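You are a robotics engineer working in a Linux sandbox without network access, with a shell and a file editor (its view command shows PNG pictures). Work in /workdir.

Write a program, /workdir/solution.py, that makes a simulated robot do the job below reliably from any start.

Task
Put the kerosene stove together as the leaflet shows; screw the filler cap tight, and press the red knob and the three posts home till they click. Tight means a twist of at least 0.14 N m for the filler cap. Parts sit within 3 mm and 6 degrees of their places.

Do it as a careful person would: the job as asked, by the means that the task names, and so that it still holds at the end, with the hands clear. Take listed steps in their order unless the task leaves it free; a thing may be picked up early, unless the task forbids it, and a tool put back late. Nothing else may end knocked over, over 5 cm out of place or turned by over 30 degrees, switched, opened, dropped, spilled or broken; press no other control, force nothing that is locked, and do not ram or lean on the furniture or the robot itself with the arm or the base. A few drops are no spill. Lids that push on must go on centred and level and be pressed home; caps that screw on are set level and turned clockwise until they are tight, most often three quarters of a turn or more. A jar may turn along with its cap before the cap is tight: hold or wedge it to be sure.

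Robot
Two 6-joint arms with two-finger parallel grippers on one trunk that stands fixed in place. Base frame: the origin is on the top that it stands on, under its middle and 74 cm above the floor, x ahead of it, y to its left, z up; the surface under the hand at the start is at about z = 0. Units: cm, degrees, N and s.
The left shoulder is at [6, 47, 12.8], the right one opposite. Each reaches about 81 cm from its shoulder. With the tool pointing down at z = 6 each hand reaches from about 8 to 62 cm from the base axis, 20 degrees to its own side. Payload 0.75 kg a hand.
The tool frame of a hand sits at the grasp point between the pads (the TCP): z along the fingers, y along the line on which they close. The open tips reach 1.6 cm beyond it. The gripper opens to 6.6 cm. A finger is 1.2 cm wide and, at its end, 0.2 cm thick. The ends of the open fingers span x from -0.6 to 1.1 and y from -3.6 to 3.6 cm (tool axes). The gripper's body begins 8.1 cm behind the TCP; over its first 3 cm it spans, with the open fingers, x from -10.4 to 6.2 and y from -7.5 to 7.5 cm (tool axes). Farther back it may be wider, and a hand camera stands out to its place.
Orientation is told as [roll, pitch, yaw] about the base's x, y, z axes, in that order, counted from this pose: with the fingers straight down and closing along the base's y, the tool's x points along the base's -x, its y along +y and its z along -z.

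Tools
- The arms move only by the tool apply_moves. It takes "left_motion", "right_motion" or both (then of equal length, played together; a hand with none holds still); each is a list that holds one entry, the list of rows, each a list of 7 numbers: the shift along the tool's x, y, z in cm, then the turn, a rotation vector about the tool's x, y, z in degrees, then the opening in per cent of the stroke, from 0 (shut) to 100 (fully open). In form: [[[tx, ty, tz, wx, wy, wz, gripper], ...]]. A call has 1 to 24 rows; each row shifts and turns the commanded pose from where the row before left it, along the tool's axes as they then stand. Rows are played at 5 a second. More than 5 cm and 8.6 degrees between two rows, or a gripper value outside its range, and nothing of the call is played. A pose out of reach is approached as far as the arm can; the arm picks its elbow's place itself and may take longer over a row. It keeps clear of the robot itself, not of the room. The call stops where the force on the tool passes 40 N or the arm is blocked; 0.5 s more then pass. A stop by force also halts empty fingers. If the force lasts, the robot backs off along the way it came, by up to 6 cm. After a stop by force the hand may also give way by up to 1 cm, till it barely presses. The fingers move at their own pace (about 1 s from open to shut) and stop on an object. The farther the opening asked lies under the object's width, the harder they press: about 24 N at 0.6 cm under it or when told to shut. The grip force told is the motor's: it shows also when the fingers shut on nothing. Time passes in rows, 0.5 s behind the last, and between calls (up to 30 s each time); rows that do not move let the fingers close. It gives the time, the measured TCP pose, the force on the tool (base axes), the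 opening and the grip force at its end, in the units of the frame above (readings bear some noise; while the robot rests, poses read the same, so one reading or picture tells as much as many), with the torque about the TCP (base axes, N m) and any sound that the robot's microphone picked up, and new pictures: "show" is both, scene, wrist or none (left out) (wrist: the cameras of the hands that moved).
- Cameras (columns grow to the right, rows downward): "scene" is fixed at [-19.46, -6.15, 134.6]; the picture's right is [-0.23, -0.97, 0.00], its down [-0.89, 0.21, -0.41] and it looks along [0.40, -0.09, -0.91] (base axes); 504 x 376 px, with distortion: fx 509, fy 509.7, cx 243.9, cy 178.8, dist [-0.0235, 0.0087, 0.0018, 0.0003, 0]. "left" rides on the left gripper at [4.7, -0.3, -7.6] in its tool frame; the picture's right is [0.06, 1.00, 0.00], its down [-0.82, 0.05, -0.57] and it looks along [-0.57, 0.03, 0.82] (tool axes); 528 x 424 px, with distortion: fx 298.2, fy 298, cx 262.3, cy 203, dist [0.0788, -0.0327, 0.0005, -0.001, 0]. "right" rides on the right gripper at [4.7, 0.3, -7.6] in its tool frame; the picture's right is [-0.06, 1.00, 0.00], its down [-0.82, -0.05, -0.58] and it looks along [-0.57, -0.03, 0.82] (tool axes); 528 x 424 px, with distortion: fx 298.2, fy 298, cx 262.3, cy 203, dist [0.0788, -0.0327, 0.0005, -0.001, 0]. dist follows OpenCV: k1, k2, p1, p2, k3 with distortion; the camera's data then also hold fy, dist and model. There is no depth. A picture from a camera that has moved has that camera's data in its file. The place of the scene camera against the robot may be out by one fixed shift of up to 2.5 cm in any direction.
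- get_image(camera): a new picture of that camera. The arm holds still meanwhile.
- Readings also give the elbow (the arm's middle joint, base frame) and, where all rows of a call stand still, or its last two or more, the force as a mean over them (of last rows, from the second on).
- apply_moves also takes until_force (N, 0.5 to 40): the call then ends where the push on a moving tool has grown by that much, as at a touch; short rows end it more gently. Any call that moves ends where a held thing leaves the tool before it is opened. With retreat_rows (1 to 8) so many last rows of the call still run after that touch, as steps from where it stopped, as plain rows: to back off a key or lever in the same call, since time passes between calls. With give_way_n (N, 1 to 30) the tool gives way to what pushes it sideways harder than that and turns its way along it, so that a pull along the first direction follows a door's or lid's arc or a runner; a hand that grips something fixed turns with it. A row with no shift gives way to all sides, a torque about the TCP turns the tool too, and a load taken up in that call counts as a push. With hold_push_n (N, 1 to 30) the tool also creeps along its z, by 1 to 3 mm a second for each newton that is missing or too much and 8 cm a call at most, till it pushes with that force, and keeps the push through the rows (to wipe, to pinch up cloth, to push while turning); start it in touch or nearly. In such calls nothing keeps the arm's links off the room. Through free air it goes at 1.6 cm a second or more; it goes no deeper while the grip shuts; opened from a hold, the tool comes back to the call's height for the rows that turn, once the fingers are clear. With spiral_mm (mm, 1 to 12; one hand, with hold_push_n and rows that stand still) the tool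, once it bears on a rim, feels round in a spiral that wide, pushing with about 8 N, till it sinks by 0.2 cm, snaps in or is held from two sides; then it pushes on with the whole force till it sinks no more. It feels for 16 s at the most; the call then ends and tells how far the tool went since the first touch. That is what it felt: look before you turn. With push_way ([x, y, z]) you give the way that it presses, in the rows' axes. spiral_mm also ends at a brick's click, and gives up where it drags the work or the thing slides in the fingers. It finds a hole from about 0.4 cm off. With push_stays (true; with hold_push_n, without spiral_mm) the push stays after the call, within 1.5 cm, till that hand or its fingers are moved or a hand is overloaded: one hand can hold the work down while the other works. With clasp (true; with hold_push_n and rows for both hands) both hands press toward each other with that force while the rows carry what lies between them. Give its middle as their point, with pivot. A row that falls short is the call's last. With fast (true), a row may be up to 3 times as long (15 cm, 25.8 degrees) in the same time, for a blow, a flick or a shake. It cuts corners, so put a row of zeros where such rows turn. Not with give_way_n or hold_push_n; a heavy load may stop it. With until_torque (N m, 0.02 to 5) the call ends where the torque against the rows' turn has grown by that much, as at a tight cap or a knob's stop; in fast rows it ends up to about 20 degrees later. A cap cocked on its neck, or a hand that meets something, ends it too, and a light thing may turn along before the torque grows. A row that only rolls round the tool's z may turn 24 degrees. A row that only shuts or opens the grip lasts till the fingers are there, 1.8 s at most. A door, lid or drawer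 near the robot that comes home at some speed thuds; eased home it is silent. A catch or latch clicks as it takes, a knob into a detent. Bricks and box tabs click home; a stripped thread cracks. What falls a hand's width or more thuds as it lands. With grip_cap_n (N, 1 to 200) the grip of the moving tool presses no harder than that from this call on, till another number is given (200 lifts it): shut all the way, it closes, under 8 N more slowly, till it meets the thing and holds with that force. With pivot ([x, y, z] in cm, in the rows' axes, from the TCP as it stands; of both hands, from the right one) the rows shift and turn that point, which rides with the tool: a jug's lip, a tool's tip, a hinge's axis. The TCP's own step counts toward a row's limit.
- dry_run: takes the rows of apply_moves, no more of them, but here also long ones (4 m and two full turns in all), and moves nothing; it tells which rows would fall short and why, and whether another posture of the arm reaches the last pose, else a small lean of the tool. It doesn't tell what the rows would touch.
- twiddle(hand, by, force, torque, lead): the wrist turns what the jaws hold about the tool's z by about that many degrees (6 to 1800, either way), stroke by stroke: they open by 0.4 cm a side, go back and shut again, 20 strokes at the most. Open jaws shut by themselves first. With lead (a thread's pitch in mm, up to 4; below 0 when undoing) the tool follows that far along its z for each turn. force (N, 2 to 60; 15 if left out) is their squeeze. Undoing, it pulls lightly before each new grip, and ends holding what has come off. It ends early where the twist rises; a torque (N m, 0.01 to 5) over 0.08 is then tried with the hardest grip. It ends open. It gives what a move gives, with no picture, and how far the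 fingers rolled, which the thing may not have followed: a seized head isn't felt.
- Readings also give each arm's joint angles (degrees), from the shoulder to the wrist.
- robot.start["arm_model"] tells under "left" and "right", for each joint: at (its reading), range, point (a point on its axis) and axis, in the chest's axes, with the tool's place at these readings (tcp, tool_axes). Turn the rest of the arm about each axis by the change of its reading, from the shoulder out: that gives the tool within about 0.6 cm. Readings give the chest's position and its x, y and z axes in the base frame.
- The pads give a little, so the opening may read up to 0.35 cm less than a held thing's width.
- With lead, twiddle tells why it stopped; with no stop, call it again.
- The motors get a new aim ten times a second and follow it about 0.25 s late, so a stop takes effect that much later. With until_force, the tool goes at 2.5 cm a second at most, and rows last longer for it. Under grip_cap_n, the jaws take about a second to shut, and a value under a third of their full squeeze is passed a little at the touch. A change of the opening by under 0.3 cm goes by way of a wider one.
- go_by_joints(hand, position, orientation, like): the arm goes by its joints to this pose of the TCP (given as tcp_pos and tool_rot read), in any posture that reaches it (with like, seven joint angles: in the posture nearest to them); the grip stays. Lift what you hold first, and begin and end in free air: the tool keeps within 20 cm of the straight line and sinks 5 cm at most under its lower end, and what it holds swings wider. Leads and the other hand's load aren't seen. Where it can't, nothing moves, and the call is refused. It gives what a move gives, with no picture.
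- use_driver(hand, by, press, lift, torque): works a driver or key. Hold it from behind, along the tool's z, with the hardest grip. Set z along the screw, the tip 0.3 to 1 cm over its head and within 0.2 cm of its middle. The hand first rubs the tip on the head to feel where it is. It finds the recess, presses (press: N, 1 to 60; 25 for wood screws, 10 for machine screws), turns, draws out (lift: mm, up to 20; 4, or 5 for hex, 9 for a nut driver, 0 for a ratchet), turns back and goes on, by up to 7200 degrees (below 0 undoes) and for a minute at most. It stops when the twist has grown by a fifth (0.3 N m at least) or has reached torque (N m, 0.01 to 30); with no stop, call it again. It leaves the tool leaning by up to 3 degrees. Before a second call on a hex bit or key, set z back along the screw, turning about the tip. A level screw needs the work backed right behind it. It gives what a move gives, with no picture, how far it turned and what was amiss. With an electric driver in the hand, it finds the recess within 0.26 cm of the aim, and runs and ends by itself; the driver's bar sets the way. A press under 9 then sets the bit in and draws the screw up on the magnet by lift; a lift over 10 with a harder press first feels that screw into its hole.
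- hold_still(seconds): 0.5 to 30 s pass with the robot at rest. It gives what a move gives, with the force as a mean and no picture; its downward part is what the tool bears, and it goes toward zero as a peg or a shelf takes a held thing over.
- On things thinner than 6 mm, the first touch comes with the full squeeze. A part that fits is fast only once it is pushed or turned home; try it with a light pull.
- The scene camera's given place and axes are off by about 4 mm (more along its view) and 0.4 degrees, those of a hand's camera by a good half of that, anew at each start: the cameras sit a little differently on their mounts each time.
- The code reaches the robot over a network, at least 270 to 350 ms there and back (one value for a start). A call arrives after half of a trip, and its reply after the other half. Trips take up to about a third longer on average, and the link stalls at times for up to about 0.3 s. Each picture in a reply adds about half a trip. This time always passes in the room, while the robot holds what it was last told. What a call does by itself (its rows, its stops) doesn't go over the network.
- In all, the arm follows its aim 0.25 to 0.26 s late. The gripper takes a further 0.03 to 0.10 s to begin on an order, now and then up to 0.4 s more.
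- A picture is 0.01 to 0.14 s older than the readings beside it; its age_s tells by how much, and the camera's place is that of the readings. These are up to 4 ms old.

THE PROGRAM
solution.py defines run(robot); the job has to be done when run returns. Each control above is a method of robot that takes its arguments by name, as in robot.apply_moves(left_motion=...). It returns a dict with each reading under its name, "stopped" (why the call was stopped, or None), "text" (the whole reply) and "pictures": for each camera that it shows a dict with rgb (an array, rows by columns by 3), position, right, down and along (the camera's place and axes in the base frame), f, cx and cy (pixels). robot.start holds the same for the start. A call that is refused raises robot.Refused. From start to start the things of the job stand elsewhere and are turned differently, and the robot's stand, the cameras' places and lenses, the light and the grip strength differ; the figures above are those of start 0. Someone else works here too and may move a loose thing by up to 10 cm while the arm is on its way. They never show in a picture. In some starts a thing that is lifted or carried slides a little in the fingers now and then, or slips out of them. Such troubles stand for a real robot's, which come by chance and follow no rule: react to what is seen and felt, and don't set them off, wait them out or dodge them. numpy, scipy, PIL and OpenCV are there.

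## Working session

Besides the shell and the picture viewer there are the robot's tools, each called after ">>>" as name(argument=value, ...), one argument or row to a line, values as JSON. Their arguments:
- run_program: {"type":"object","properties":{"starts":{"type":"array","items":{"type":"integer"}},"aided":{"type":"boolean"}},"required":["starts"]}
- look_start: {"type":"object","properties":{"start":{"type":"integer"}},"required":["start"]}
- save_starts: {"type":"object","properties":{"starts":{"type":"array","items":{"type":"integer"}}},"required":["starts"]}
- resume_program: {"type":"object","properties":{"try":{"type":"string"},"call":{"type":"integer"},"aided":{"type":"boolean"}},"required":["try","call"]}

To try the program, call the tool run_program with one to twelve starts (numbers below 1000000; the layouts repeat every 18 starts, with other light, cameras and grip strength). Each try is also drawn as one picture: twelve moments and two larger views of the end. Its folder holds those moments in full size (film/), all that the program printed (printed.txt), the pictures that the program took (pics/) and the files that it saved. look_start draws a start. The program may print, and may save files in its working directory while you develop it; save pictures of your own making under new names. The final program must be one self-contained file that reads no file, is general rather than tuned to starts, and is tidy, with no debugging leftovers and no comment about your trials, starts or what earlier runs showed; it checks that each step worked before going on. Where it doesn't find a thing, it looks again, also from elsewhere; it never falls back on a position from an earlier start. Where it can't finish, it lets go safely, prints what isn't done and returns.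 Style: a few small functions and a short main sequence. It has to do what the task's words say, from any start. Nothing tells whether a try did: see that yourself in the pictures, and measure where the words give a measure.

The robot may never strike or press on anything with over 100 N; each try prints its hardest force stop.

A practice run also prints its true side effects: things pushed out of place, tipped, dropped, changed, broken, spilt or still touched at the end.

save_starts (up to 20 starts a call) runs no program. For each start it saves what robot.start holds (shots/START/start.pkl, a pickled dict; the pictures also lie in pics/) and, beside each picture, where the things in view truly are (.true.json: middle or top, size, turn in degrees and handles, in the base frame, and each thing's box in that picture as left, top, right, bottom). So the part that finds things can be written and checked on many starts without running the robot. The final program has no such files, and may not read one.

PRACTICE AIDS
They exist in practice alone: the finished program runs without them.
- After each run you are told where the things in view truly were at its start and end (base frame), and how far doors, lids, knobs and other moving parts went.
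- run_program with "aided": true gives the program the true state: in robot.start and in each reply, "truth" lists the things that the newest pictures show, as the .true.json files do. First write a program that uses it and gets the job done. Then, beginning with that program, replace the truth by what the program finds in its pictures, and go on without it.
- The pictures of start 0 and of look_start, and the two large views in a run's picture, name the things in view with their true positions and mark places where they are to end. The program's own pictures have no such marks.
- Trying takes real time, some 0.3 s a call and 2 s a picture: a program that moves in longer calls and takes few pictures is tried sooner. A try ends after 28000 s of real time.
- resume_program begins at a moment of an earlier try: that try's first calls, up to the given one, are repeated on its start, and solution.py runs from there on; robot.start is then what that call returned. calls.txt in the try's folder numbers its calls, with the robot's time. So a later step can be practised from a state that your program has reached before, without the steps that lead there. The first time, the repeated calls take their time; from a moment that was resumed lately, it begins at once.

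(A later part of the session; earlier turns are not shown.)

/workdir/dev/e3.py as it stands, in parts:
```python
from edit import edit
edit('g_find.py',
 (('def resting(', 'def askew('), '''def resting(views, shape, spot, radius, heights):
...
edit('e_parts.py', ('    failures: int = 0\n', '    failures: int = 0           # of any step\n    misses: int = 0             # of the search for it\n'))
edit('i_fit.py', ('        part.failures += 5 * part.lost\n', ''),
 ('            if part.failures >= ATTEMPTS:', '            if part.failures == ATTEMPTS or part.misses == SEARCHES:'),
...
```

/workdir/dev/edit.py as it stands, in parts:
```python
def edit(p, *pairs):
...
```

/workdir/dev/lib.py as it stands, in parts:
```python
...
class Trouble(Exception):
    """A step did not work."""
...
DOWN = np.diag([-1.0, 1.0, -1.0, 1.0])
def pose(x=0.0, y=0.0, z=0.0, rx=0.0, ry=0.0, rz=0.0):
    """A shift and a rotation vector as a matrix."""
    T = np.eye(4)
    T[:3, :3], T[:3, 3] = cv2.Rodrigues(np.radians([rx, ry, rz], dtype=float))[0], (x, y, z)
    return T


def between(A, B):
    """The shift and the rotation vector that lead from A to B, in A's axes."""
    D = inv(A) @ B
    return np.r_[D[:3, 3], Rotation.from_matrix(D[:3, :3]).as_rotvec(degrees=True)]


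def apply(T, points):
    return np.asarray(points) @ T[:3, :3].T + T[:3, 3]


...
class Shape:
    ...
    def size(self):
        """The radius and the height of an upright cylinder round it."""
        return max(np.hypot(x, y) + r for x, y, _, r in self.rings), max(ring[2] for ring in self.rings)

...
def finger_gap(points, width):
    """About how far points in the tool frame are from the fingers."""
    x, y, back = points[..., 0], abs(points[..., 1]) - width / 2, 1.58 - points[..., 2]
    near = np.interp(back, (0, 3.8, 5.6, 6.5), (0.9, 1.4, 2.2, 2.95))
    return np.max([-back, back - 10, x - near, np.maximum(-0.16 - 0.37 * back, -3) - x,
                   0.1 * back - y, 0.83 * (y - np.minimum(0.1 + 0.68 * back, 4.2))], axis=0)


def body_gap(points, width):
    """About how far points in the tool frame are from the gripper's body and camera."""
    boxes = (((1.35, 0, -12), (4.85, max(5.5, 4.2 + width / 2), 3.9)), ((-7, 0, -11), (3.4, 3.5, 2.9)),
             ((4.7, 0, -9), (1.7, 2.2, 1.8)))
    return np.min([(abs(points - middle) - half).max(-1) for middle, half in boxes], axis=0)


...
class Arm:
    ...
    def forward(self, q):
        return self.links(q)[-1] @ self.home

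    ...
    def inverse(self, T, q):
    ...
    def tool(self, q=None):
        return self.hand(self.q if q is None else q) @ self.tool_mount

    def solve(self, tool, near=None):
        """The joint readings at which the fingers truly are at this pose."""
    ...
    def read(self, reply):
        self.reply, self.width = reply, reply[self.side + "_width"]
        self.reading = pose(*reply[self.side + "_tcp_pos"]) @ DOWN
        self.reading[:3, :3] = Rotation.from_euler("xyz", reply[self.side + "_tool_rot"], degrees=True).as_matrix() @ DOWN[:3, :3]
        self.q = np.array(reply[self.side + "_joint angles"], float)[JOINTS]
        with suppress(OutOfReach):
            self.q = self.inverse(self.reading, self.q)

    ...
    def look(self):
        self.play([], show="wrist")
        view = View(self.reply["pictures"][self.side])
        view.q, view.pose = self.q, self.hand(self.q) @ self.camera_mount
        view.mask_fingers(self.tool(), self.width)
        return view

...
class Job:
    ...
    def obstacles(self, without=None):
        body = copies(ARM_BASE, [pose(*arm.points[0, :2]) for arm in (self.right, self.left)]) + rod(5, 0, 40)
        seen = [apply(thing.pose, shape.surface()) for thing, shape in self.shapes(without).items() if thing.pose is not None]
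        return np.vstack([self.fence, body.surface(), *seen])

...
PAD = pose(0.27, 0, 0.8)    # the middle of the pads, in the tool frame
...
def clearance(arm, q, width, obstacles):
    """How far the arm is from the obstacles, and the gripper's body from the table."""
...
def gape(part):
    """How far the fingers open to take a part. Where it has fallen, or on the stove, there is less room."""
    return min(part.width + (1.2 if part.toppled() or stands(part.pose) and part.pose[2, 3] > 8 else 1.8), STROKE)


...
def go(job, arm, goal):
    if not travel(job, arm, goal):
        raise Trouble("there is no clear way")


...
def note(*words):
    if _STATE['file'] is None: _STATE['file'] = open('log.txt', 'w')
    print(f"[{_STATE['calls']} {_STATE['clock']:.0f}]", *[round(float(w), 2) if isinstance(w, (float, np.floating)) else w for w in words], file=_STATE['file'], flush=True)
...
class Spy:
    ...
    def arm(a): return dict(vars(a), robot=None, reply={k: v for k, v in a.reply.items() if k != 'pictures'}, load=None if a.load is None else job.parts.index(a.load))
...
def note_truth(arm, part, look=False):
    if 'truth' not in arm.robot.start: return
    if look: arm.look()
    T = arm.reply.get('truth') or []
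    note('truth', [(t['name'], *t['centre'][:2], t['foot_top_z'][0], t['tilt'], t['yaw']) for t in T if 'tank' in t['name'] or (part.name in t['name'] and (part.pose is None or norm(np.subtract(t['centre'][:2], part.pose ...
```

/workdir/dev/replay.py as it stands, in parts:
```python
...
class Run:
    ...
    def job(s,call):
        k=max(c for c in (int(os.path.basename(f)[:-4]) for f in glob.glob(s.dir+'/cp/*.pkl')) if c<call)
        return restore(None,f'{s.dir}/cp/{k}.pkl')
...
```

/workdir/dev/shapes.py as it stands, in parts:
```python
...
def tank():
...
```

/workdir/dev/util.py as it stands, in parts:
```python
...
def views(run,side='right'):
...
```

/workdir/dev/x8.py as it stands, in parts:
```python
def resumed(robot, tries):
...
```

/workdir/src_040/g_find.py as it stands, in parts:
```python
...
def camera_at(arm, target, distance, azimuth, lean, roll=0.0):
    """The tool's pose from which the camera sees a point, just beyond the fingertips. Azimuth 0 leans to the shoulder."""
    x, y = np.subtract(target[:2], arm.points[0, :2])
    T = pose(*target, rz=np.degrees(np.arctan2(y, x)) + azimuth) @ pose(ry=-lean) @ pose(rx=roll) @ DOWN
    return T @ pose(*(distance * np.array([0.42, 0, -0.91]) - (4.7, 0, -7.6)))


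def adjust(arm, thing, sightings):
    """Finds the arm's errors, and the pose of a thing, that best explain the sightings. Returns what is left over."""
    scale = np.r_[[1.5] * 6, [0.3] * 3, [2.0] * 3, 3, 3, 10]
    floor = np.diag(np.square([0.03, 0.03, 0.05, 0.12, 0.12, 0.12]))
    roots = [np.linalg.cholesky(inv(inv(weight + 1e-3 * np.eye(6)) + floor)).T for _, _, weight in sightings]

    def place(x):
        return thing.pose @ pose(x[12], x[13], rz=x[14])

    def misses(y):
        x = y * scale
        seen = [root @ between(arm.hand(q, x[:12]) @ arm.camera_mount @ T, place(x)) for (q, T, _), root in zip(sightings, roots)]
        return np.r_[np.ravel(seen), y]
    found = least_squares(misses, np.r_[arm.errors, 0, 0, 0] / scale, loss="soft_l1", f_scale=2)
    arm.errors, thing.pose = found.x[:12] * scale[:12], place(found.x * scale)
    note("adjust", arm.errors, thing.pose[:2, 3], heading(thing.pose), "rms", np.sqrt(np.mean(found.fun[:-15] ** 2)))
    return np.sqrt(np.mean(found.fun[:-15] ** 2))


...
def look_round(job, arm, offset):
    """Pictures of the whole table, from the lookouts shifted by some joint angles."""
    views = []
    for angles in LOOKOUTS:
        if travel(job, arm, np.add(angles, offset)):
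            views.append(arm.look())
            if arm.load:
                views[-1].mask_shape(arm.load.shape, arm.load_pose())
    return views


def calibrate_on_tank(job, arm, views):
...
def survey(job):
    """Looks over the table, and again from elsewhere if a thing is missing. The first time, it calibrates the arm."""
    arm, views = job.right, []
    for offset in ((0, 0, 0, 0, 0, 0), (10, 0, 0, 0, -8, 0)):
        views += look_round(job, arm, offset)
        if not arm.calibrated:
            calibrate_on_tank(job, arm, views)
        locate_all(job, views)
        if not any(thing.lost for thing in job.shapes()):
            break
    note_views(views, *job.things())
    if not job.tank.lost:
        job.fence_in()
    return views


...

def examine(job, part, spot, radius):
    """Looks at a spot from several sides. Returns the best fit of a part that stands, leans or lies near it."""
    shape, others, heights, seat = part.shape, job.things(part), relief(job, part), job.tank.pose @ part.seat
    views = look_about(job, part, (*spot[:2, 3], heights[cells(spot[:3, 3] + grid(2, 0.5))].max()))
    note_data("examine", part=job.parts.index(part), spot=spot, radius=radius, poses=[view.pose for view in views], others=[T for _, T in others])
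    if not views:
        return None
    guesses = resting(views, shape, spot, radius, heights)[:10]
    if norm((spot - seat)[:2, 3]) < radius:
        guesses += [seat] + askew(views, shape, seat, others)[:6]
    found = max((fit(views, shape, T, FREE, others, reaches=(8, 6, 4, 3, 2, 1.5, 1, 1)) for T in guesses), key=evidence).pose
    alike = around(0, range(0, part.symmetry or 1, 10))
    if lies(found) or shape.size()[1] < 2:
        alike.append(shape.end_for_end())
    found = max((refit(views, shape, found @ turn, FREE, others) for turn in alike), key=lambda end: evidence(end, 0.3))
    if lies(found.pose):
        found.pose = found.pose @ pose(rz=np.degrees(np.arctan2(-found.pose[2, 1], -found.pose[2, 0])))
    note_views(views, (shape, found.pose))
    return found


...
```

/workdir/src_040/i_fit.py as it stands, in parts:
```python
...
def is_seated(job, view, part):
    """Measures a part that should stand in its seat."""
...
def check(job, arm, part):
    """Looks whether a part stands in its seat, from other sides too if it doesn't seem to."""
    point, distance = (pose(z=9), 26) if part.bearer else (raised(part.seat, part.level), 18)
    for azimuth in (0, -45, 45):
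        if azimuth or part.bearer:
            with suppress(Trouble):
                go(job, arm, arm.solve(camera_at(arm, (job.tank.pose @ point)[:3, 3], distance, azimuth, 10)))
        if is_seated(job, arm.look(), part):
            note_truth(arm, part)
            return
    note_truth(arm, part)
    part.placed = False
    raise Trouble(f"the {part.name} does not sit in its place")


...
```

```bash
cd /workdir/dev && cat > t50.py <<'EOF'
from replay import *
r=Run('040_start128'); job=r.job(545); arm=job.right; part=job.parts[12]
print(job.tank.pose[:3,3],[(p.name,p.placed) for p in job.parts[8:13]])
C={e['call']:e for e in r.log if 'r' in e}
arm.read(C[547]['r']); obs=job.obstacles(); cmd=arm.forward(arm.q-arm.sag); q=arm.q
rows=C[548]['kw']['right_motion'][0]
for i,row in enumerate(rows):
    cmd=cmd@pose(*row[:6]); q=arm.inverse(cmd,q-arm.sag)+arm.sag; T=arm.tool(q)
    local=apply(inv(T),obs); fg=finger_gap(local,6.59); bg=body_gap(local,6.59)
    print(i+1,q.round(0),T[:3,3].round(1),T[:3,2].round(2),f'clear {clearance(arm,q,6.59,obs):.1f} finger {fg.min():.1f} body {bg.min():.1f}',obs[np.argmin(fg)].round(1))
print(C[548]['r']['text'])
EOF
python3 t50.py
```

```text
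[ 31.76 -24.2    0.  ] [('plate', True), ('shield', True), ('wide sleeve', True), ('narrow sleeve', True), ('spreader', False)]
1 [ 48. -32. 121. -23.  57.  32.] [ 31.3 -29.7  26.2] [ 0.62  0.14 -0.77] clear 7.7 finger 5.5 body 13.2 [ 29.7 -28.   16.1]
2 [ 50. -32. 123. -25.  56.  38.] [ 30.9 -29.5  25.9] [ 0.64  0.15 -0.76] clear 7.6 finger 5.5 body 13.0 [ 29.7 -28.   16.1]
3 [ 52. -33. 124. -28.  56.  43.] [ 30.4 -29.3  25.7] [ 0.66  0.15 -0.74] clear 7.5 finger 5.5 body 12.9 [ 30.  -28.5  16.1]
4 [ 54. -34. 126. -30.  55.  49.] [ 30.  -29.1  25.5] [ 0.67  0.16 -0.72] clear 7.4 finger 5.4 body 12.8 [ 30.  -28.5  16.1]
5 [ 56. -35. 127. -33.  54.  55.] [ 29.6 -28.8  25.3] [ 0.69  0.17 -0.7 ] clear 7.3 finger 5.3 body 12.7 [ 30.  -28.5  16.1]
6 [ 58. -36. 129. -35.  53.  61.] [ 29.2 -28.6  25.1] [ 0.7   0.19 -0.68] clear 7.3 finger 5.2 body 12.6 [ 29.7 -28.   16.1]
7 [ 60. -36. 130. -38.  53.  67.] [ 28.7 -28.3  24.9] [ 0.72  0.21 -0.66] clear 7.2 finger 5.1 body 12.5 [ 29.7 -28.   16.1]
8 [ 62. -37. 132. -40.  52.  73.] [ 28.3 -28.   24.8] [ 0.73  0.22 -0.64] clear 7.1 finger 5.1 body 12.5 [ 29.7 -28.   16.1]
9 [ 64. -38. 134. -43.  51.  79.] [ 27.8 -27.7  24.6] [ 0.74  0.25 -0.62] clear 7.0 finger 5.0 body 11.4 [ 28.9 -27.8  16.1]
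10 [ 66. -39. 135. -45.  50.  85.] [ 27.3 -27.4  24.4] [ 0.75  0.27 -0.6 ] clear 6.8 finger 4.6 body 9.9 [ 28.9 -27.8  16.1]
11 [ 68. -40. 137. -47.  50.  91.] [ 26.8 -27.1  24.3] [ 0.76  0.29 -0.58] clear 6.3 finger 4.5 body 8.9 [ 28.9 -27.8  16.1]
12 [ 70. -41. 138. -50.  49.  97.] [ 26.2 -26.8  24.1] [ 0.77  0.32 -0.56] clear 5.7 finger 4.3 body 8.0 [ 28.  -26.8  16.1]
13 [ 72. -39. 140. -52.  48. 102.] [ 25.9 -26.   22.8] [ 0.76  0.33 -0.56] clear 6.5 finger 3.5 body 7.2 [ 27.4 -25.6  16.1]
14 [ 74. -36. 141. -54.  48. 107.] [ 25.5 -25.3  21.2] [ 0.76  0.32 -0.57] clear 6.4 finger 2.6 body 6.8 [ 27.3 -27.9  14.9]
15 [ 75. -33. 142. -56.  47. 112.] [ 25.1 -24.6  19.5] [ 0.75  0.31 -0.59] clear 3.7 finger 1.5 body 6.6 [ 26.5 -26.7  14.9]
16 [ 76. -30. 143. -57.  47. 115.] [ 24.8 -24.   17.5] [ 0.74  0.29 -0.61] clear 1.2 finger 0.5 body 6.6 [ 26.5 -26.7  14.9]
17 [ 77. -26. 144. -58.  47. 116.] [ 24.7 -23.6  15.5] [ 0.73  0.25 -0.64] clear 1.4 finger 0.6 body 6.8 [ 26.5 -26.7  14.9]
18 [ 77. -21. 144. -58.  47. 116.] [ 24.7 -23.5  13.4] [ 0.72  0.21 -0.67] clear 1.2 finger 0.5 body 6.8 [ 26.5 -26.1  12.9]
19 [ 77. -17. 143. -58.  47. 116.] [ 24.8 -23.4  11.6] [ 0.71  0.15 -0.69] clear 0.5 finger 0.2 body 6.0 [ 26.5 -26.7  10.9]
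20 [ 77. -13. 143. -58.  47. 116.] [ 24.8 -23.6   9.6] [ 0.7   0.1  -0.71] clear 0.4 finger 0.2 body 5.0 [ 26.3 -27.6   9.3]
21 [ 77. -13. 143. -58.  47. 116.] [ 24.8 -23.6   9.6] [ 0.7   0.1  -0.71] clear 0.4 finger 0.2 body 5.0 [ 26.3 -27.6   9.3]
clock: 1113.2
left_tcp_pos: [40.15, 47.14, 28.39]
left_tool_rot: [-0.2, -0.1, 0.0]
left_force: [0.0, -0.3, -0.4]
left_moment: [0.03, -0.01, 0.02]
left_width: 6.59
left_grip_force: 0.1
left_joint angles: [-0.3, -2.5, 0.0, 82.3, 0.2, 100.2, -0.3]
left_elbow: [10.59, 47.01, 42.99]
right_tcp_pos: [24.12, -22.84, 15.17]
right_tool_rot: [23.1, -45.1, -10.7]
right_force: [-0.4, 0.7, -1.6]
right_moment: [0.02, -0.08, 0.04]
right_width: 6.59
right_grip_force: 0.1
right_joint angles: [78.4, -24.6, 0.0, 143.3, -59.8, 48.2, 116.2]
right_elbow: [4.59, -53.87, 42.6]
right joints allow a turn about the tool's z of: [50.0, -290.0]
chest position: [-0.01, 0.01, 12.79]
chest axes: [[1.0, 0.0001, 0.0], [-0.0001, 1.0, 0.0], [0.0, 0.0, 1.0]]
stops so far: 1, the hardest at 47 N
stopped in row 20 (right hand): the force on the tool passed its limit at 47 N (the readings are from after the stop); the commanded pose is now the measured one
```

```bash
cd /workdir && cat > dev/e6.py <<'EOF'
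from edit import edit
edit('g_find.py',
 ('def adjust(arm, thing, sightings):', '''def go_and_look(job, arm, target, *standpoint):
    """A picture of a point, from a standpoint that leaves the hand room to spare."""
    goal = arm.solve(camera_at(arm, target, *standpoint))
    if clearance(arm, goal, arm.opening, job.obstacles()) < 3:
        raise Trouble("there is no room to look")
    go(job, arm, goal)
    return arm.look()


def adjust(arm, thing, sightings):'''),
 (('    arm, views = job.right, []\n    for distance, azimuth, lean in', 'def examine('), '''    views = []
    for distance, azimuth, lean in ((24, 0, 0), (24, -60, 20), (24, 60, 20), (24, 0, 25), (30, -25, 45), (30, 25, 45), (34, 0, 0)):
        with suppress(Trouble):
            if len(views) < 4:
                views.append(go_and_look(job, job.right, target, distance + part.shape.size()[0], azimuth, lean))
    return views


'''))
edit('i_fit.py',
 (('        if azimuth or part.bearer:', '            note_truth(arm, part)\n            return'), '''        view = None
        if azimuth or part.bearer:
            with suppress(Trouble):
                view = go_and_look(job, arm, (job.tank.pose @ point)[:3, 3], distance, azimuth, 10)
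        if is_seated(job, view or arm.look(), part):
'''))
EOF
cd dev; python3 e6.py; cd ..; cat > dev/x14.py <<'EOF'

def run(robot):
    job = resumed(robot, ['/workdir/runs/040_start134']); arm = job.right; part = job.parts[1]
    note('limits', arm.limits.T)
    for xy in ((11.01, -37.45),):
        part.pose, part.lost = pose(*xy), False; obs = job.obstacles(part)
        for lean, roll, h in product(range(-64, 65, 16), (0, -25, 25), range(0, 360, 20)):
            tool = part.pose @ pose(rz=h) @ pose(z=part.level) @ pose(ry=-lean) @ pose(rx=roll) @ DOWN @ inv(PAD)
            try: q = arm.solve(tool)
            except OutOfReach: continue
            gap = clearance(arm, q, gape(part), obs)
            if gap < -3: continue
            poses = [arm.command, arm.forward((arm.q + q) / 2 - (0, 25, 0, 0, 0, 0)), arm.forward(q - (0, 10, 0, 0, 0, 0)), arm.forward(q)]
            text = robot.robot.dry_run(right_motion=[[[*between(a, b).tolist(), 70] for a, b in zip(poses, poses[1:])]])['text']
            note('try', lean, roll, h, q.round(), 'z', tool[:3, 2], 'gap', gap, 'OK' if 'short' not in text else 'NO' if 'no clear posture' in text else 'OTHER', text[28:230])
EOF
python3 build.py dev/x8.py dev/x14.py; grep -n "^1[01][0-9] " runs/040_start134/calls.txt | head -14
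```

```text
100:100 212.5 s apply_moves
101:101 212.9 s dry_run
102:102 215.0 s apply_moves
103:103 216.1 s apply_moves
104:104 216.8 s dry_run
105:105 222.1 s apply_moves
106:106 223.1 s apply_moves
107:107 224.0 s dry_run
108:108 229.7 s apply_moves
109:109 234.7 s apply_moves
110:110 235.8 s apply_moves
111:111 242.5 s dry_run
112:112 242.9 s dry_run
113:113 243.2 s dry_run
```

>>> resume_program(
  try="040_start134",
  call=110,
)

```text
start 134: the program ran to its end; ended at 318 s after 231 calls; force stops 0; side effects: none; picture: runs/041_start134/film.png
truly, at the start (base frame, cm): stove tank middle [32.8, -23.7, 4.3], turned -91.0 degrees; wick tube middle [21.1, 11.3, 3.1], turned 85.0 degrees; wick tube middle [20.6, 6.3, 3.1], turned 85.0 degrees; wick tube middle [20.2, 1.3, 3.1], turned 85.0 degrees; wick tube middle [19.8, -3.7, 3.1], turned 85.0 degrees; wick tube middle [25.1, 5.9, 3.1], turned 85.0 degrees; wick tube middle [24.7, 0.9, 3.1], turned 85.0 degrees; burner plate middle [45.9, -4.4, 1.0], turned -87.0 degrees; narrow sleeve middle [42.1, 8.9, 3.6], turned 117.0 degrees; wide sleeve middle [45.6, -61.5, 3.6], turned 80.0 degrees; heat shield middle [22.6, -56.0, 3.0], turned 75.0 degrees; flame spreader middle [49.6, -26.7, 1.2], turned 107.0 degrees; pot ring middle [39.5, -45.0, 1.2], turned -90.0 degrees; steel post middle [30.4, 9.0, 7.2], turned 85.0 degrees; steel post middle [29.9, 3.0, 7.2], turned 85.0 degrees; steel post middle [29.4, -3.0, 7.2], turned 85.0 degrees
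truly, at the end (base frame, cm): stove tank middle [32.8, -23.7, 4.3], turned -91.0 degrees; wick tube middle [21.1, 11.3, 3.1], turned 85.0 degrees; wick tube middle [20.6, 6.3, 3.1], turned 85.0 degrees; wick tube middle [20.2, 1.3, 3.1], turned 85.0 degrees; wick tube middle [19.8, -3.7, 3.1], turned 85.0 degrees; wick tube middle [25.1, 5.9, 3.1], turned 85.0 degrees; wick tube middle [24.7, 0.9, 3.1], turned 85.0 degrees; burner plate middle [45.9, -4.4, 1.0], turned -87.0 degrees; narrow sleeve middle [42.1, 8.9, 3.6], turned 117.0 degrees; wide sleeve middle [45.6, -61.5, 3.6], turned 80.0 degrees; heat shield middle [22.6, -56.0, 3.0], turned 75.0 degrees; flame spreader middle [49.6, -26.7, 1.2], turned 107.0 degrees; pot ring middle [39.5, -45.0, 1.2], turned -90.0 degrees; steel post middle [30.4, 9.0, 7.2], turned 85.0 degrees; steel post middle [29.9, 3.0, 7.2], turned 85.0 degrees; steel post middle [29.4, -3.0, 7.2], turned 85.0 degrees
```

```bash
cd /workdir && grep -E "limits" -A1 runs/041_start134/log.txt; grep -E "\] try" runs/041_start134/log.txt | cut -d' ' -f4- | sed -E 's/ row.*//; s/, [0-9].*//' | awk '{printf "%s\n",$0}' | grep -E "OK|OTHER" | cut -c1-130; grep -E "\] try" runs/041_start134/log.txt | grep -c NO;  grep -E "\] try" runs/041_start134/log.txt | grep NO | cut -d' ' -f4- | cut -c1-200 | awk 'NR%3==0' | head -40
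```

```text
[2 238] limits [[-175.  -50.   22. -175. -105. -175.]
 [ 175.   70.  178.  175.  126.  175.]]
-48 0 60 [ 61.  11. 140.  -2.  77.   1.] z [-0.37 -0.64 -0.67] gap -0.72 OK 
-48 0 80 [ 73.  11. 140.  -8.  77.  -3.] z [-0.13 -0.73 -0.67] gap -0.72 OK 
-48 -25 60 [ 81.  14. 139. -12.  79.  16.] z [ 0.03 -0.79 -0.61] gap -1.28 OK 
-48 25 60 [ 42.  14. 140.   9.  78. -14.] z [-0.7  -0.37 -0.61] gap -1.28 OK 
-48 25 80 [ 54.  15. 138.   2.  80. -18.] z [-0.53 -0.59 -0.61] gap -1.28 OK 
-32 -25 60 [ 84.   2. 146. -14.  71.  24.] z [ 0.13 -0.63 -0.77] gap -0.06 OK 
-32 25 80 [ 50.   3. 144.   5.  72. -28.] z [-0.5  -0.4  -0.77] gap 0.66 OK 
32 25 240 [  84.    1.  147.  -13.   71. -156.] z [ 0.13 -0.63 -0.77] gap -0.06 OK 
48 -25 260 [ 53.  13. 139.   2.  80. 162.] z [-0.53 -0.59 -0.61] gap -0.62 OTHER 
48 25 240 [  80.   13.  140.  -11.   79. -165.] z [ 0.03 -0.79 -0.61] gap 0.26 OK 
64 -25 260 [ 56.  25. 133.   1.  89. 170.] z [-0.56 -0.73 -0.4 ] gap -1.46 OTHER 
64 -25 280 [ 69.  25. 133.  -5.  89. 167.] z [-0.27 -0.88 -0.4 ] gap -1.08 OTHER 
64 25 220 [  66.   25.  132.   -4.   89. -169.] z [-0.35 -0.85 -0.4 ] gap -1.08 OK 
64 25 240 [  78.   24.  134.  -10.   88. -172.] z [-0.04 -0.92 -0.4 ] gap -1.08 OK 
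215
-48 0 40 [ 49.  11. 140.   5.  77.   5.] z [-0.57 -0.48 -0.67] gap -1.21 NO  row 2, 3 (row 2: the arm would meet the robot's body; short by 1.5 cm and 8.0 degrees; no clear posture reaches the last po
-48 0 140 [110.   5. 151. -26.  70. -13.] z [ 0.57 -0.48 -0.67] gap -0.75 NO  row 2, 3 (row 2: the arm would meet the robot's body; short by 8.2 cm and 35.0 degrees; no clear posture reaches the last 
-48 0 340 [ 12.   4. 152.  23.  69.  14.] z [-0.7   0.25 -0.67] gap -1.29 NO  row 2, 3 (row 2: the arm would meet the robot's body; short by 5.7 cm and 44.0 degrees; no clear posture reaches the last 
-48 -25 40 [ 68.  15. 138.  -5.  80.  19.] z [-0.24 -0.76 -0.61] gap -1.28 NO  row 3 (row 3: the arm would meet the robot's body; short by 2.4 cm and 8.0 degrees; no clear posture reaches the last pos
-48 -25 120 [120.   7. 153. -30.  70.  10.] z [ 0.7  -0.37 -0.61] gap -1.85 NO  row 2, 3 (row 2: the arm would meet the robot's body; short by 8.5 cm and 41.0 degrees; no clear posture reaches the las
-48 -25 340 [ 31.  13. 143.  13.  77.  29.] z [-0.78 -0.17 -0.61] gap -1.28 NO  row 2, 3 (row 2: the arm would meet the robot's body; short by 5.0 cm and 37.0 degrees; no clear posture reaches the las
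-48 25 100 [ 66.  15. 138.  -4.  80. -22.] z [-0.3  -0.74 -0.61] gap -1.28 NO  row 2, 3 (row 2: the arm would meet the robot's body; short by 6.1 cm and 27.0 degrees; no clear posture reaches the last
-48 25 160 [104.  11. 146. -22.  74. -31.] z [ 0.49 -0.63 -0.61] gap -1.28 NO  row 2, 3 (row 2: the arm would meet the robot's body; short by 7.8 cm and 36.0 degrees; no clear posture reaches the last
-48 25 220 [149.   0. 166. -36.  64. -31.] z [ 0.79  0.11 -0.61] gap -2.8 NO  row 1, 2, 3 (row 1: the arm would meet the robot's body; short by 5.6 cm and 23.0 degrees; no clear posture reaches the la
-32 0 20 [ 41.  -5. 150.   9.  66.  13.] z [-0.5  -0.18 -0.85] gap 0.73 NO  row 2, 3 (row 2: the arm would meet the robot's body; short by 3.0 cm and 17.0 degrees; no clear posture reaches the last po
-32 0 80 [ 72.  -3. 148.  -7.  67.  -5.] z [-0.09 -0.52 -0.85] gap 1.07 NO  row 3 (row 3: the arm would meet the robot's body; short by 1.0 cm and 3.0 degrees; no clear posture reaches the last pose f
-32 0 140 [103. -11. 157. -24.  63. -23.] z [ 0.41 -0.34 -0.85] gap -2.7 NO  row 2, 3 (row 2: the arm would meet the robot's body; short by 8.2 cm and 24.0 degrees; no clear posture reaches the last p
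-32 -25 0 [ 50.   4. 144.   4.  72.  39.] z [-0.48 -0.42 -0.77] gap -0.34 NO  row 2, 3 (row 2: the arm would meet the robot's body; short by 3.7 cm and 24.0 degrees; no clear posture reaches the last 
-32 -25 80 [ 95.  -0. 150. -20.  69.  20.] z [ 0.33 -0.55 -0.77] gap -1.1 NO  row 2, 3 (row 2: the arm would meet the robot's body; short by 6.6 cm and 24.0 degrees; no clear posture reaches the last 
-32 -25 320 [ 28.  -1. 150.  15.  68.  48.] z [-0.64 -0.02 -0.77] gap -0.21 NO  row 2, 3 (row 2: the arm would meet the robot's body; short by 6.1 cm and 50.0 degrees; no clear posture reaches the las
-32 25 40 [ 27.  -1. 150.  17.  68. -19.] z [-0.64  0.02 -0.77] gap -0.39 NO  row 2, 3 (row 2: the arm would meet the robot's body; short by 2.3 cm and 12.0 degrees; no clear posture reaches the last 
-32 25 120 [ 72.   4. 144.  -7.  72. -38.] z [-0.13 -0.63 -0.77] gap 2.34 NO  row 2, 3 (row 2: the arm would meet the robot's body; short by 6.9 cm and 23.0 degrees; no clear posture reaches the last 
-32 25 180 [106.  -4. 154. -24.  66. -51.] z [ 0.48 -0.42 -0.77] gap -2.09 NO  row 2, 3 (row 2: the arm would meet the robot's body; short by 8.2 cm and 37.0 degrees; no clear posture reaches the last
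-16 0 20 [ 48. -20. 157.   6.  58.  22.] z [-0.26 -0.09 -0.96] gap -0.23 NO  row 2, 3 (row 2: the arm would meet the robot's body; short by 3.5 cm and 19.0 degrees; no clear posture reaches the last p
-16 0 80 [ 69. -18. 156.  -6.  59.  -9.] z [-0.05 -0.27 -0.96] gap 0.95 NO  row 2, 3 (row 2: the arm would meet the robot's body; short by 6.1 cm and 16.0 degrees; no clear posture reaches the last po
-16 0 160 [ 94. -31. 164. -20.  55. -55.] z [ 0.26 -0.09 -0.96] gap -2.75 NO  row 2, 3 (row 2: the arm would meet the robot's body; short by 8.6 cm and 22.0 degrees; no clear posture reaches the last 
-16 -25 40 [ 80.  -7. 151. -13.  65.  43.] z [ 0.08 -0.48 -0.87] gap 1.69 NO  row 2, 3 (row 2: the arm would meet the robot's body; short by 0.8 cm and 4.0 degrees; no clear posture reaches the last p
-16 -25 100 [109. -19. 162. -28.  60.  23.] z [ 0.46 -0.17 -0.87] gap -0.6 NO  row 2, 3 (row 2: the arm would meet the robot's body; short by 8.7 cm and 17.0 degrees; no clear posture reaches the last
-16 -25 300 [ 31. -11. 155.  15.  63.  76.] z [-0.49  0.01 -0.87] gap -2.39 NO  row 2, 3 (row 2: the arm would meet the robot's body; short by 7.1 cm and 65.0 degrees; no clear posture reaches the las
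-16 25 20 [ 14. -20. 163.  25.  59. -21.] z [-0.38  0.31 -0.87] gap -1.17 NO  row 2, 3 (row 2: the arm would meet the robot's body; short by 4.3 cm and 25.0 degrees; no clear posture reaches the last 
-16 25 80 [ 43.  -8. 151.   9.  65. -41.] z [-0.46 -0.17 -0.87] gap 1.48 NO  row 2, 3 (row 2: the arm would meet the robot's body; short by 6.9 cm and 24.0 degrees; no clear posture reaches the last p
-16 25 140 [ 72.  -6. 149.  -7.  66. -61.] z [-0.08 -0.48 -0.87] gap 0.98 NO  row 2, 3 (row 2: the arm would meet the robot's body; short by 7.2 cm and 20.0 degrees; no clear posture reaches the last 
-16 25 220 [111. -21. 163. -28.  60. -88.] z [ 0.46 -0.16 -0.87] gap -3.0 NO  row 2, 3 (row 2: the arm would meet the robot's body; short by 8.4 cm and 52.0 degrees; no clear posture reaches the last 
0 0 20 [ 61. -35. 164.  -2.  52.  42.] z [ 0.  0. -1.] gap -2.66 NO  row 2, 3 (row 2: the arm would meet the robot's body; short by 4.1 cm and 21.0 degrees; no clear posture reaches the last pose from
0 0 80 [ 63. -35. 164.  -3.  51. -16.] z [ 0.  0. -1.] gap -1.16 NO  row 2, 3 (row 2: the arm would meet the robot's body; short by 7.1 cm and 16.0 degrees; no clear posture reaches the last pose from
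0 0 220 [  63.  -37.  165.   -2.   52. -158.] z [ 0.  0. -1.] gap -1.95 NO  row 2, 3 (row 2: the arm would meet the robot's body; short by 7.1 cm and 36.0 degrees; no clear posture reaches the last po
0 -25 0 [ 74. -11. 152. -10.  63.  79.] z [ 0.   -0.42 -0.91] gap 0.42 NO  row 2, 3 (row 2: the arm would meet the robot's body; short by 4.6 cm and 29.0 degrees; no clear posture reaches the last pos
0 -25 60 [100. -20. 160. -24.  59.  55.] z [ 0.37 -0.21 -0.91] gap -0.6 NO  row 2, 3 (row 2: the arm would meet the robot's body; short by 3.5 cm and 11.0 degrees; no clear posture reaches the last po
0 -25 200 [  8. -41. 171.  27.  59. 151.] z [-0.14  0.4  -0.91] gap -2.97 NO  row 2, 3 (row 2: the arm would meet the robot's body; short by 9.9 cm and 138.0 degrees; no clear posture reaches the last
0 -25 260 [ 29. -18. 158.  16.  61. 117.] z [-0.42  0.07 -0.91] gap -0.9 NO  row 2, 3 (row 2: the arm would meet the robot's body; short by 8.4 cm and 92.0 degrees; no clear posture reaches the last p
0 -25 320 [ 56. -10. 151.   1.  64.  94.] z [-0.27 -0.32 -0.91] gap 0.03 NO  row 2, 3 (row 2: the arm would meet the robot's body; short by 6.3 cm and 51.0 degrees; no clear posture reaches the last p
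0 25 60 [ 23. -22. 162.  21.  58. -52.] z [-0.37  0.21 -0.91] gap -0.65 NO  row 2, 3 (row 2: the arm would meet the robot's body; short by 7.3 cm and 28.0 degrees; no clear posture reaches the last po
0 25 120 [ 49. -12. 153.   6.  63. -77.] z [-0.37 -0.21 -0.91] gap -0.01 NO  row 2, 3 (row 2: the arm would meet the robot's body; short by 7.6 cm and 18.0 degrees; no clear posture reaches the last p
0 25 180 [  76.  -12.  153.   -9.   63. -100.] z [-0.   -0.42 -0.91] gap -0.45 NO  row 2, 3 (row 2: the arm would meet the robot's body; short by 7.5 cm and 30.0 degrees; no clear posture reaches the 
0 25 240 [ 101.  -22.  162.  -23.   59. -125.] z [ 0.37 -0.21 -0.91] gap -2.42 NO  row 2, 3 (row 2: the arm would meet the robot's body; short by 7.7 cm and 56.0 degrees; no clear posture reaches the 
```

```bash
cd /workdir; wc -l src/*.py; cat src/f_plan.py
```

```text
   85 src/a_geometry.py
  159 src/b_shapes.py
  174 src/c_pictures.py
  177 src/d_arm.py
  108 src/e_parts.py
  160 src/f_plan.py
  312 src/g_find.py
  217 src/h_handle.py
  301 src/i_fit.py
   62 src/z_notes.py
 1755 total
# ---------------------------------------------------------------- planning

PAD = pose(0.27, 0, 0.8)    # the middle of the pads, in the tool frame
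PARKED = np.array([0, -3, 83, 0, 100, 0])


def clearance(arm, q, width, obstacles):
    """How far the arm is from the obstacles, and the gripper's body from the table."""
    tool, links = arm.tool(q), arm.links(q)
    local = apply(inv(tool), obstacles)
    local = local[norm(local, axis=1) < 26]
    corners = [(6.4, 0, -7.2), (-10.4, 0, -8.1), (0, -6, -8.1), (0, 6, -8.1), (0, -6, -20), (0, 6, -20)]
    gaps = [body_gap(local, width), 2.5 * finger_gap(local, width), apply(tool, corners)[:, 2]]
    elbow, wrist = apply(links[2], arm.points[2]), apply(links[4], arm.points[4])
    for a, b in (((arm.points[1] + elbow) / 2, elbow), (elbow, wrist), (wrist, apply(tool, (0, 0, -13)))):
        along = np.clip((obstacles - a) @ (b - a) / norm(b - a) ** 2, 0, 1)
        gaps.append(norm(obstacles - a - np.outer(along, b - a), axis=1) - 3.5)
    return min(np.min(gap, initial=9) for gap in gaps)


def leeway(arm, q, obstacles):
    """How far the arm and what it holds are from the obstacles."""
    gap = clearance(arm, q, arm.opening, obstacles)
    if not arm.load:
        return gap
    radius, top = arm.load.shape.size()
    local = apply(inv(arm.tool(q) @ arm.held), obstacles)
    return min(gap, np.maximum(norm(local[:, :2], axis=1) - radius, abs(local[:, 2] - top / 2) - top / 2).min())


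def strain(arm, tool, width, obstacles, headroom=4):
    """How awkward it is to work at a pose and above it: near things, stretched, folded or twisted."""
    try:
        q = arm.solve(tool)
        elbow = min(q[2], arm.solve(raised(tool, headroom), q)[2])
    except OutOfReach:
        return np.inf
    gap = clearance(arm, q, width, obstacles)
    room = norm(apply(tool, (-1, 0, -8.5))[:2] - arm.points[0, :2])
    bends = np.maximum([(60 - elbow) / 20, (q[2] - 145) / 10, (35 - q[4]) / 15, (abs(q[5]) - 130) / 25, (19 - room) / 1.5], 0)
    return np.inf if gap < -0.5 else 12 * np.exp(-gap / 0.9) + bends @ bends + abs(q[5]) / 200


def gape(part):
    """How far the fingers open to take a part. Where it has fallen, or on the stove, there is less room."""
    return min(part.width + (1.2 if part.toppled() or stands(part.pose) and part.pose[2, 3] > 8 else 1.8), STROKE)


def grips(part):
    """Poses of the tool in the part's frame, with what each one's lean costs. A post's foot has to stay in sight."""
    leans = range(-32, 41, 8) if stands(part.pose) else range(-60, 61, 12)
    for lean, flip in product(leans, (0, 180) if part.offset else (0,)):
        level = min(part.level, 2.3 / np.sin(np.radians(max(lean, 1)))) if part.name == "post" else part.level
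        at = pose(rz=part.phase) @ pose(0, part.offset, level, rz=flip)
        yield at @ pose(ry=-lean) @ DOWN @ inv(PAD), ((lean - 8) / (20 if lean > 0 else 12)) ** 2


def righting_grips(part):
    """The same for a part that lies on its side or is upside down. The fingertips have to stay above the table."""
    radius, top = part.shape.size()
    levels = np.arange(max(top - 1.2, 1.2), 1, -2.5) if lies(part.pose) else [top - 1.2]
    levels = sorted(levels, key=lambda level: abs(level - 7))
    for level, lean, flip in product(levels, (-30, -45, -20, -10, 0, 10, 20, 30), (0, 180)):
        at = pose(z=level, ry=-tilt(part.pose) - lean)
        cost = ((lean + 10) / 20) ** 2 + abs(level - levels[0]) / 1.5
        yield at @ DOWN @ pose(z=min(radius - 1.1, 0), rz=flip) @ inv(PAD), cost


def headroom(job, part):
    """The height over its seat at which a part is brought in."""
    return max(job.stove().size()[1] + 1.5 - part.seat[2, 3], part.depth + 3)


def turns(job, arm, part, place, grip, width):
    """The poses of a part that look the same at a place, each with its cost, those first that are easy to reach and see."""
    obstacles, stove, options = job.obstacles(part), job.stove().at(job.tank.pose), []
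    on_stove = norm((job.tank.pose - place)[:2, 3]) < 9
    for angle in (0,) if lies(place) and part.slim() else range(0, 360, part.symmetry or 15):
        T = place @ pose(rz=angle)
        tool, inward = T @ grip, (job.tank.pose - T)[:2, 3]
        hidden = part.width < 3 and stove.hides(apply(T, [(0, 0, part.depth + 0.2)]), apply(tool, arm.camera_mount[:3, 3]))[0]
        behind = max(inward @ tool[:2, 0], 0) * on_stove
        options.append((strain(arm, tool, width, obstacles, headroom(job, part) if on_stove else 4) + 3 * hidden + 0.15 * behind, T))
    return sorted(options, key=lambda option: option[0])


def grip_options(job, arm, part, goal):
    """The ways to take a part from where it is to a goal, the easiest first: cost, grip and the part's pose."""
    options, ends = [], [part.pose]
    if part.name in ("shield", "wide sleeve") and not stands(part.pose):
        ends.append(part.pose @ part.shape.end_for_end())
    for (grip, cost), end in product(righting_grips(part) if part.toppled() else grips(part), ends):
        takes = turns(job, arm, part, end, grip, gape(part))[:4]
        if takes[0][0] < np.inf:
            put = turns(job, arm, part, goal, grip, part.width + 0.7)[0][0]
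            options += [(cost + take + put, grip, start) for take, start in takes if take + put < np.inf]
    return sorted(options, key=lambda option: option[0])


def in_rows(path, pace=1.0):
    """Cuts a way through joint angles into steps of even length, a row for each."""
    rows = np.r_[0, np.cumsum(norm(np.diff(path, axis=0) / (4.5, 4.5, 6, 8, 7, 8), axis=1))] / pace
    even = np.linspace(0, rows[-1], int(rows[-1]) + 3)[1:]
    return list(np.transpose([np.interp(even, rows, angles) for angles in np.transpose(path)]))


def high_way(arm, goal, lift):
    """The way on which the shoulder lifts the arm by so many degrees over what stands between."""
    way = np.linspace(0, 1, 201)
    path = arm.q + np.outer(1 - np.cos(np.pi * np.clip(1.25 * way - 0.125, 0, 1)), goal - arm.q) / 2
    path[:, 1] = np.maximum(path[:, 1] - lift * np.minimum(np.minimum(way, 1 - way) / 0.25, 1), LEAN_BACK)
    return in_rows(path)


def low_way(arm, goal, obstacles):
    """The way on which a load goes gently, level and no higher than it has to, so that it would not fall far."""
    def level(q, z):
        return arm.solve(upright(arm.tool(q) @ arm.held, z) @ inv(arm.held), q)

    def least_lift(q):
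        gaps = np.array([leeway(arm, q, obstacles - (0, 0, lift)) for lift in range(0, 20, 2)])
        return 2 * np.argmax(gaps > min(2, gaps.max() - 0.5))
    steps, ends = np.linspace(arm.q, goal, 25), [(arm.tool(q) @ arm.held)[2, 3] for q in (arm.q, goal)]
    needs = [ends[0], *(min(ends) + least_lift(level(q, min(ends))) for q in steps), ends[1]]
    heights = np.minimum(np.maximum.accumulate(needs), np.maximum.accumulate(needs[::-1])[::-1])
    return in_rows([arm.q, *map(level, steps, heights[1:]), goal], 0.6)


def routes(job, arm, goal):
    """Clear ways to a goal of the joints, the best first."""
    obstacles, options = job.obstacles(), []
    ways = [(lift / 30, high_way(arm, goal, lift)) for lift in range(0, 43, 6)]
    if arm.load and stands(arm.load_pose()) and tilt(arm.tool(goal) @ arm.held) < 5:
        with suppress(OutOfReach):
            ways.append((-np.inf, low_way(arm, goal, obstacles)))
    for cost, path in ways:
        gaps = np.array([leeway(arm, q, obstacles) for q in path])
        if gaps.min() > min(gaps[0] - 0.01, gaps[-1] - 0.01, 0.3):
            low = sum(max(20 - arm.tool(q)[2, 3], 0) for q in path) * (not arm.load)
            options.append((cost + np.exp(-gaps).sum() + low / 30, path))
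    return [path for _, path in sorted(options, key=lambda option: option[0])]


def travel(job, arm, goal, beyond=()):
    """Goes to a goal of the joints, if the robot can get there and go on through the angles beyond."""
    if arm.adrift:
        arm.settle()
    for path in routes(job, arm, goal)[:3] if clearance(arm, goal, arm.opening, job.obstacles()) > 0 else ():
        if arm.allows(path + list(beyond)):
            arm.play(path)
            arm.learn_sag(goal)
            return True
    return False


def go(job, arm, goal):
    if not travel(job, arm, goal):
        raise Trouble("there is no clear way")
```

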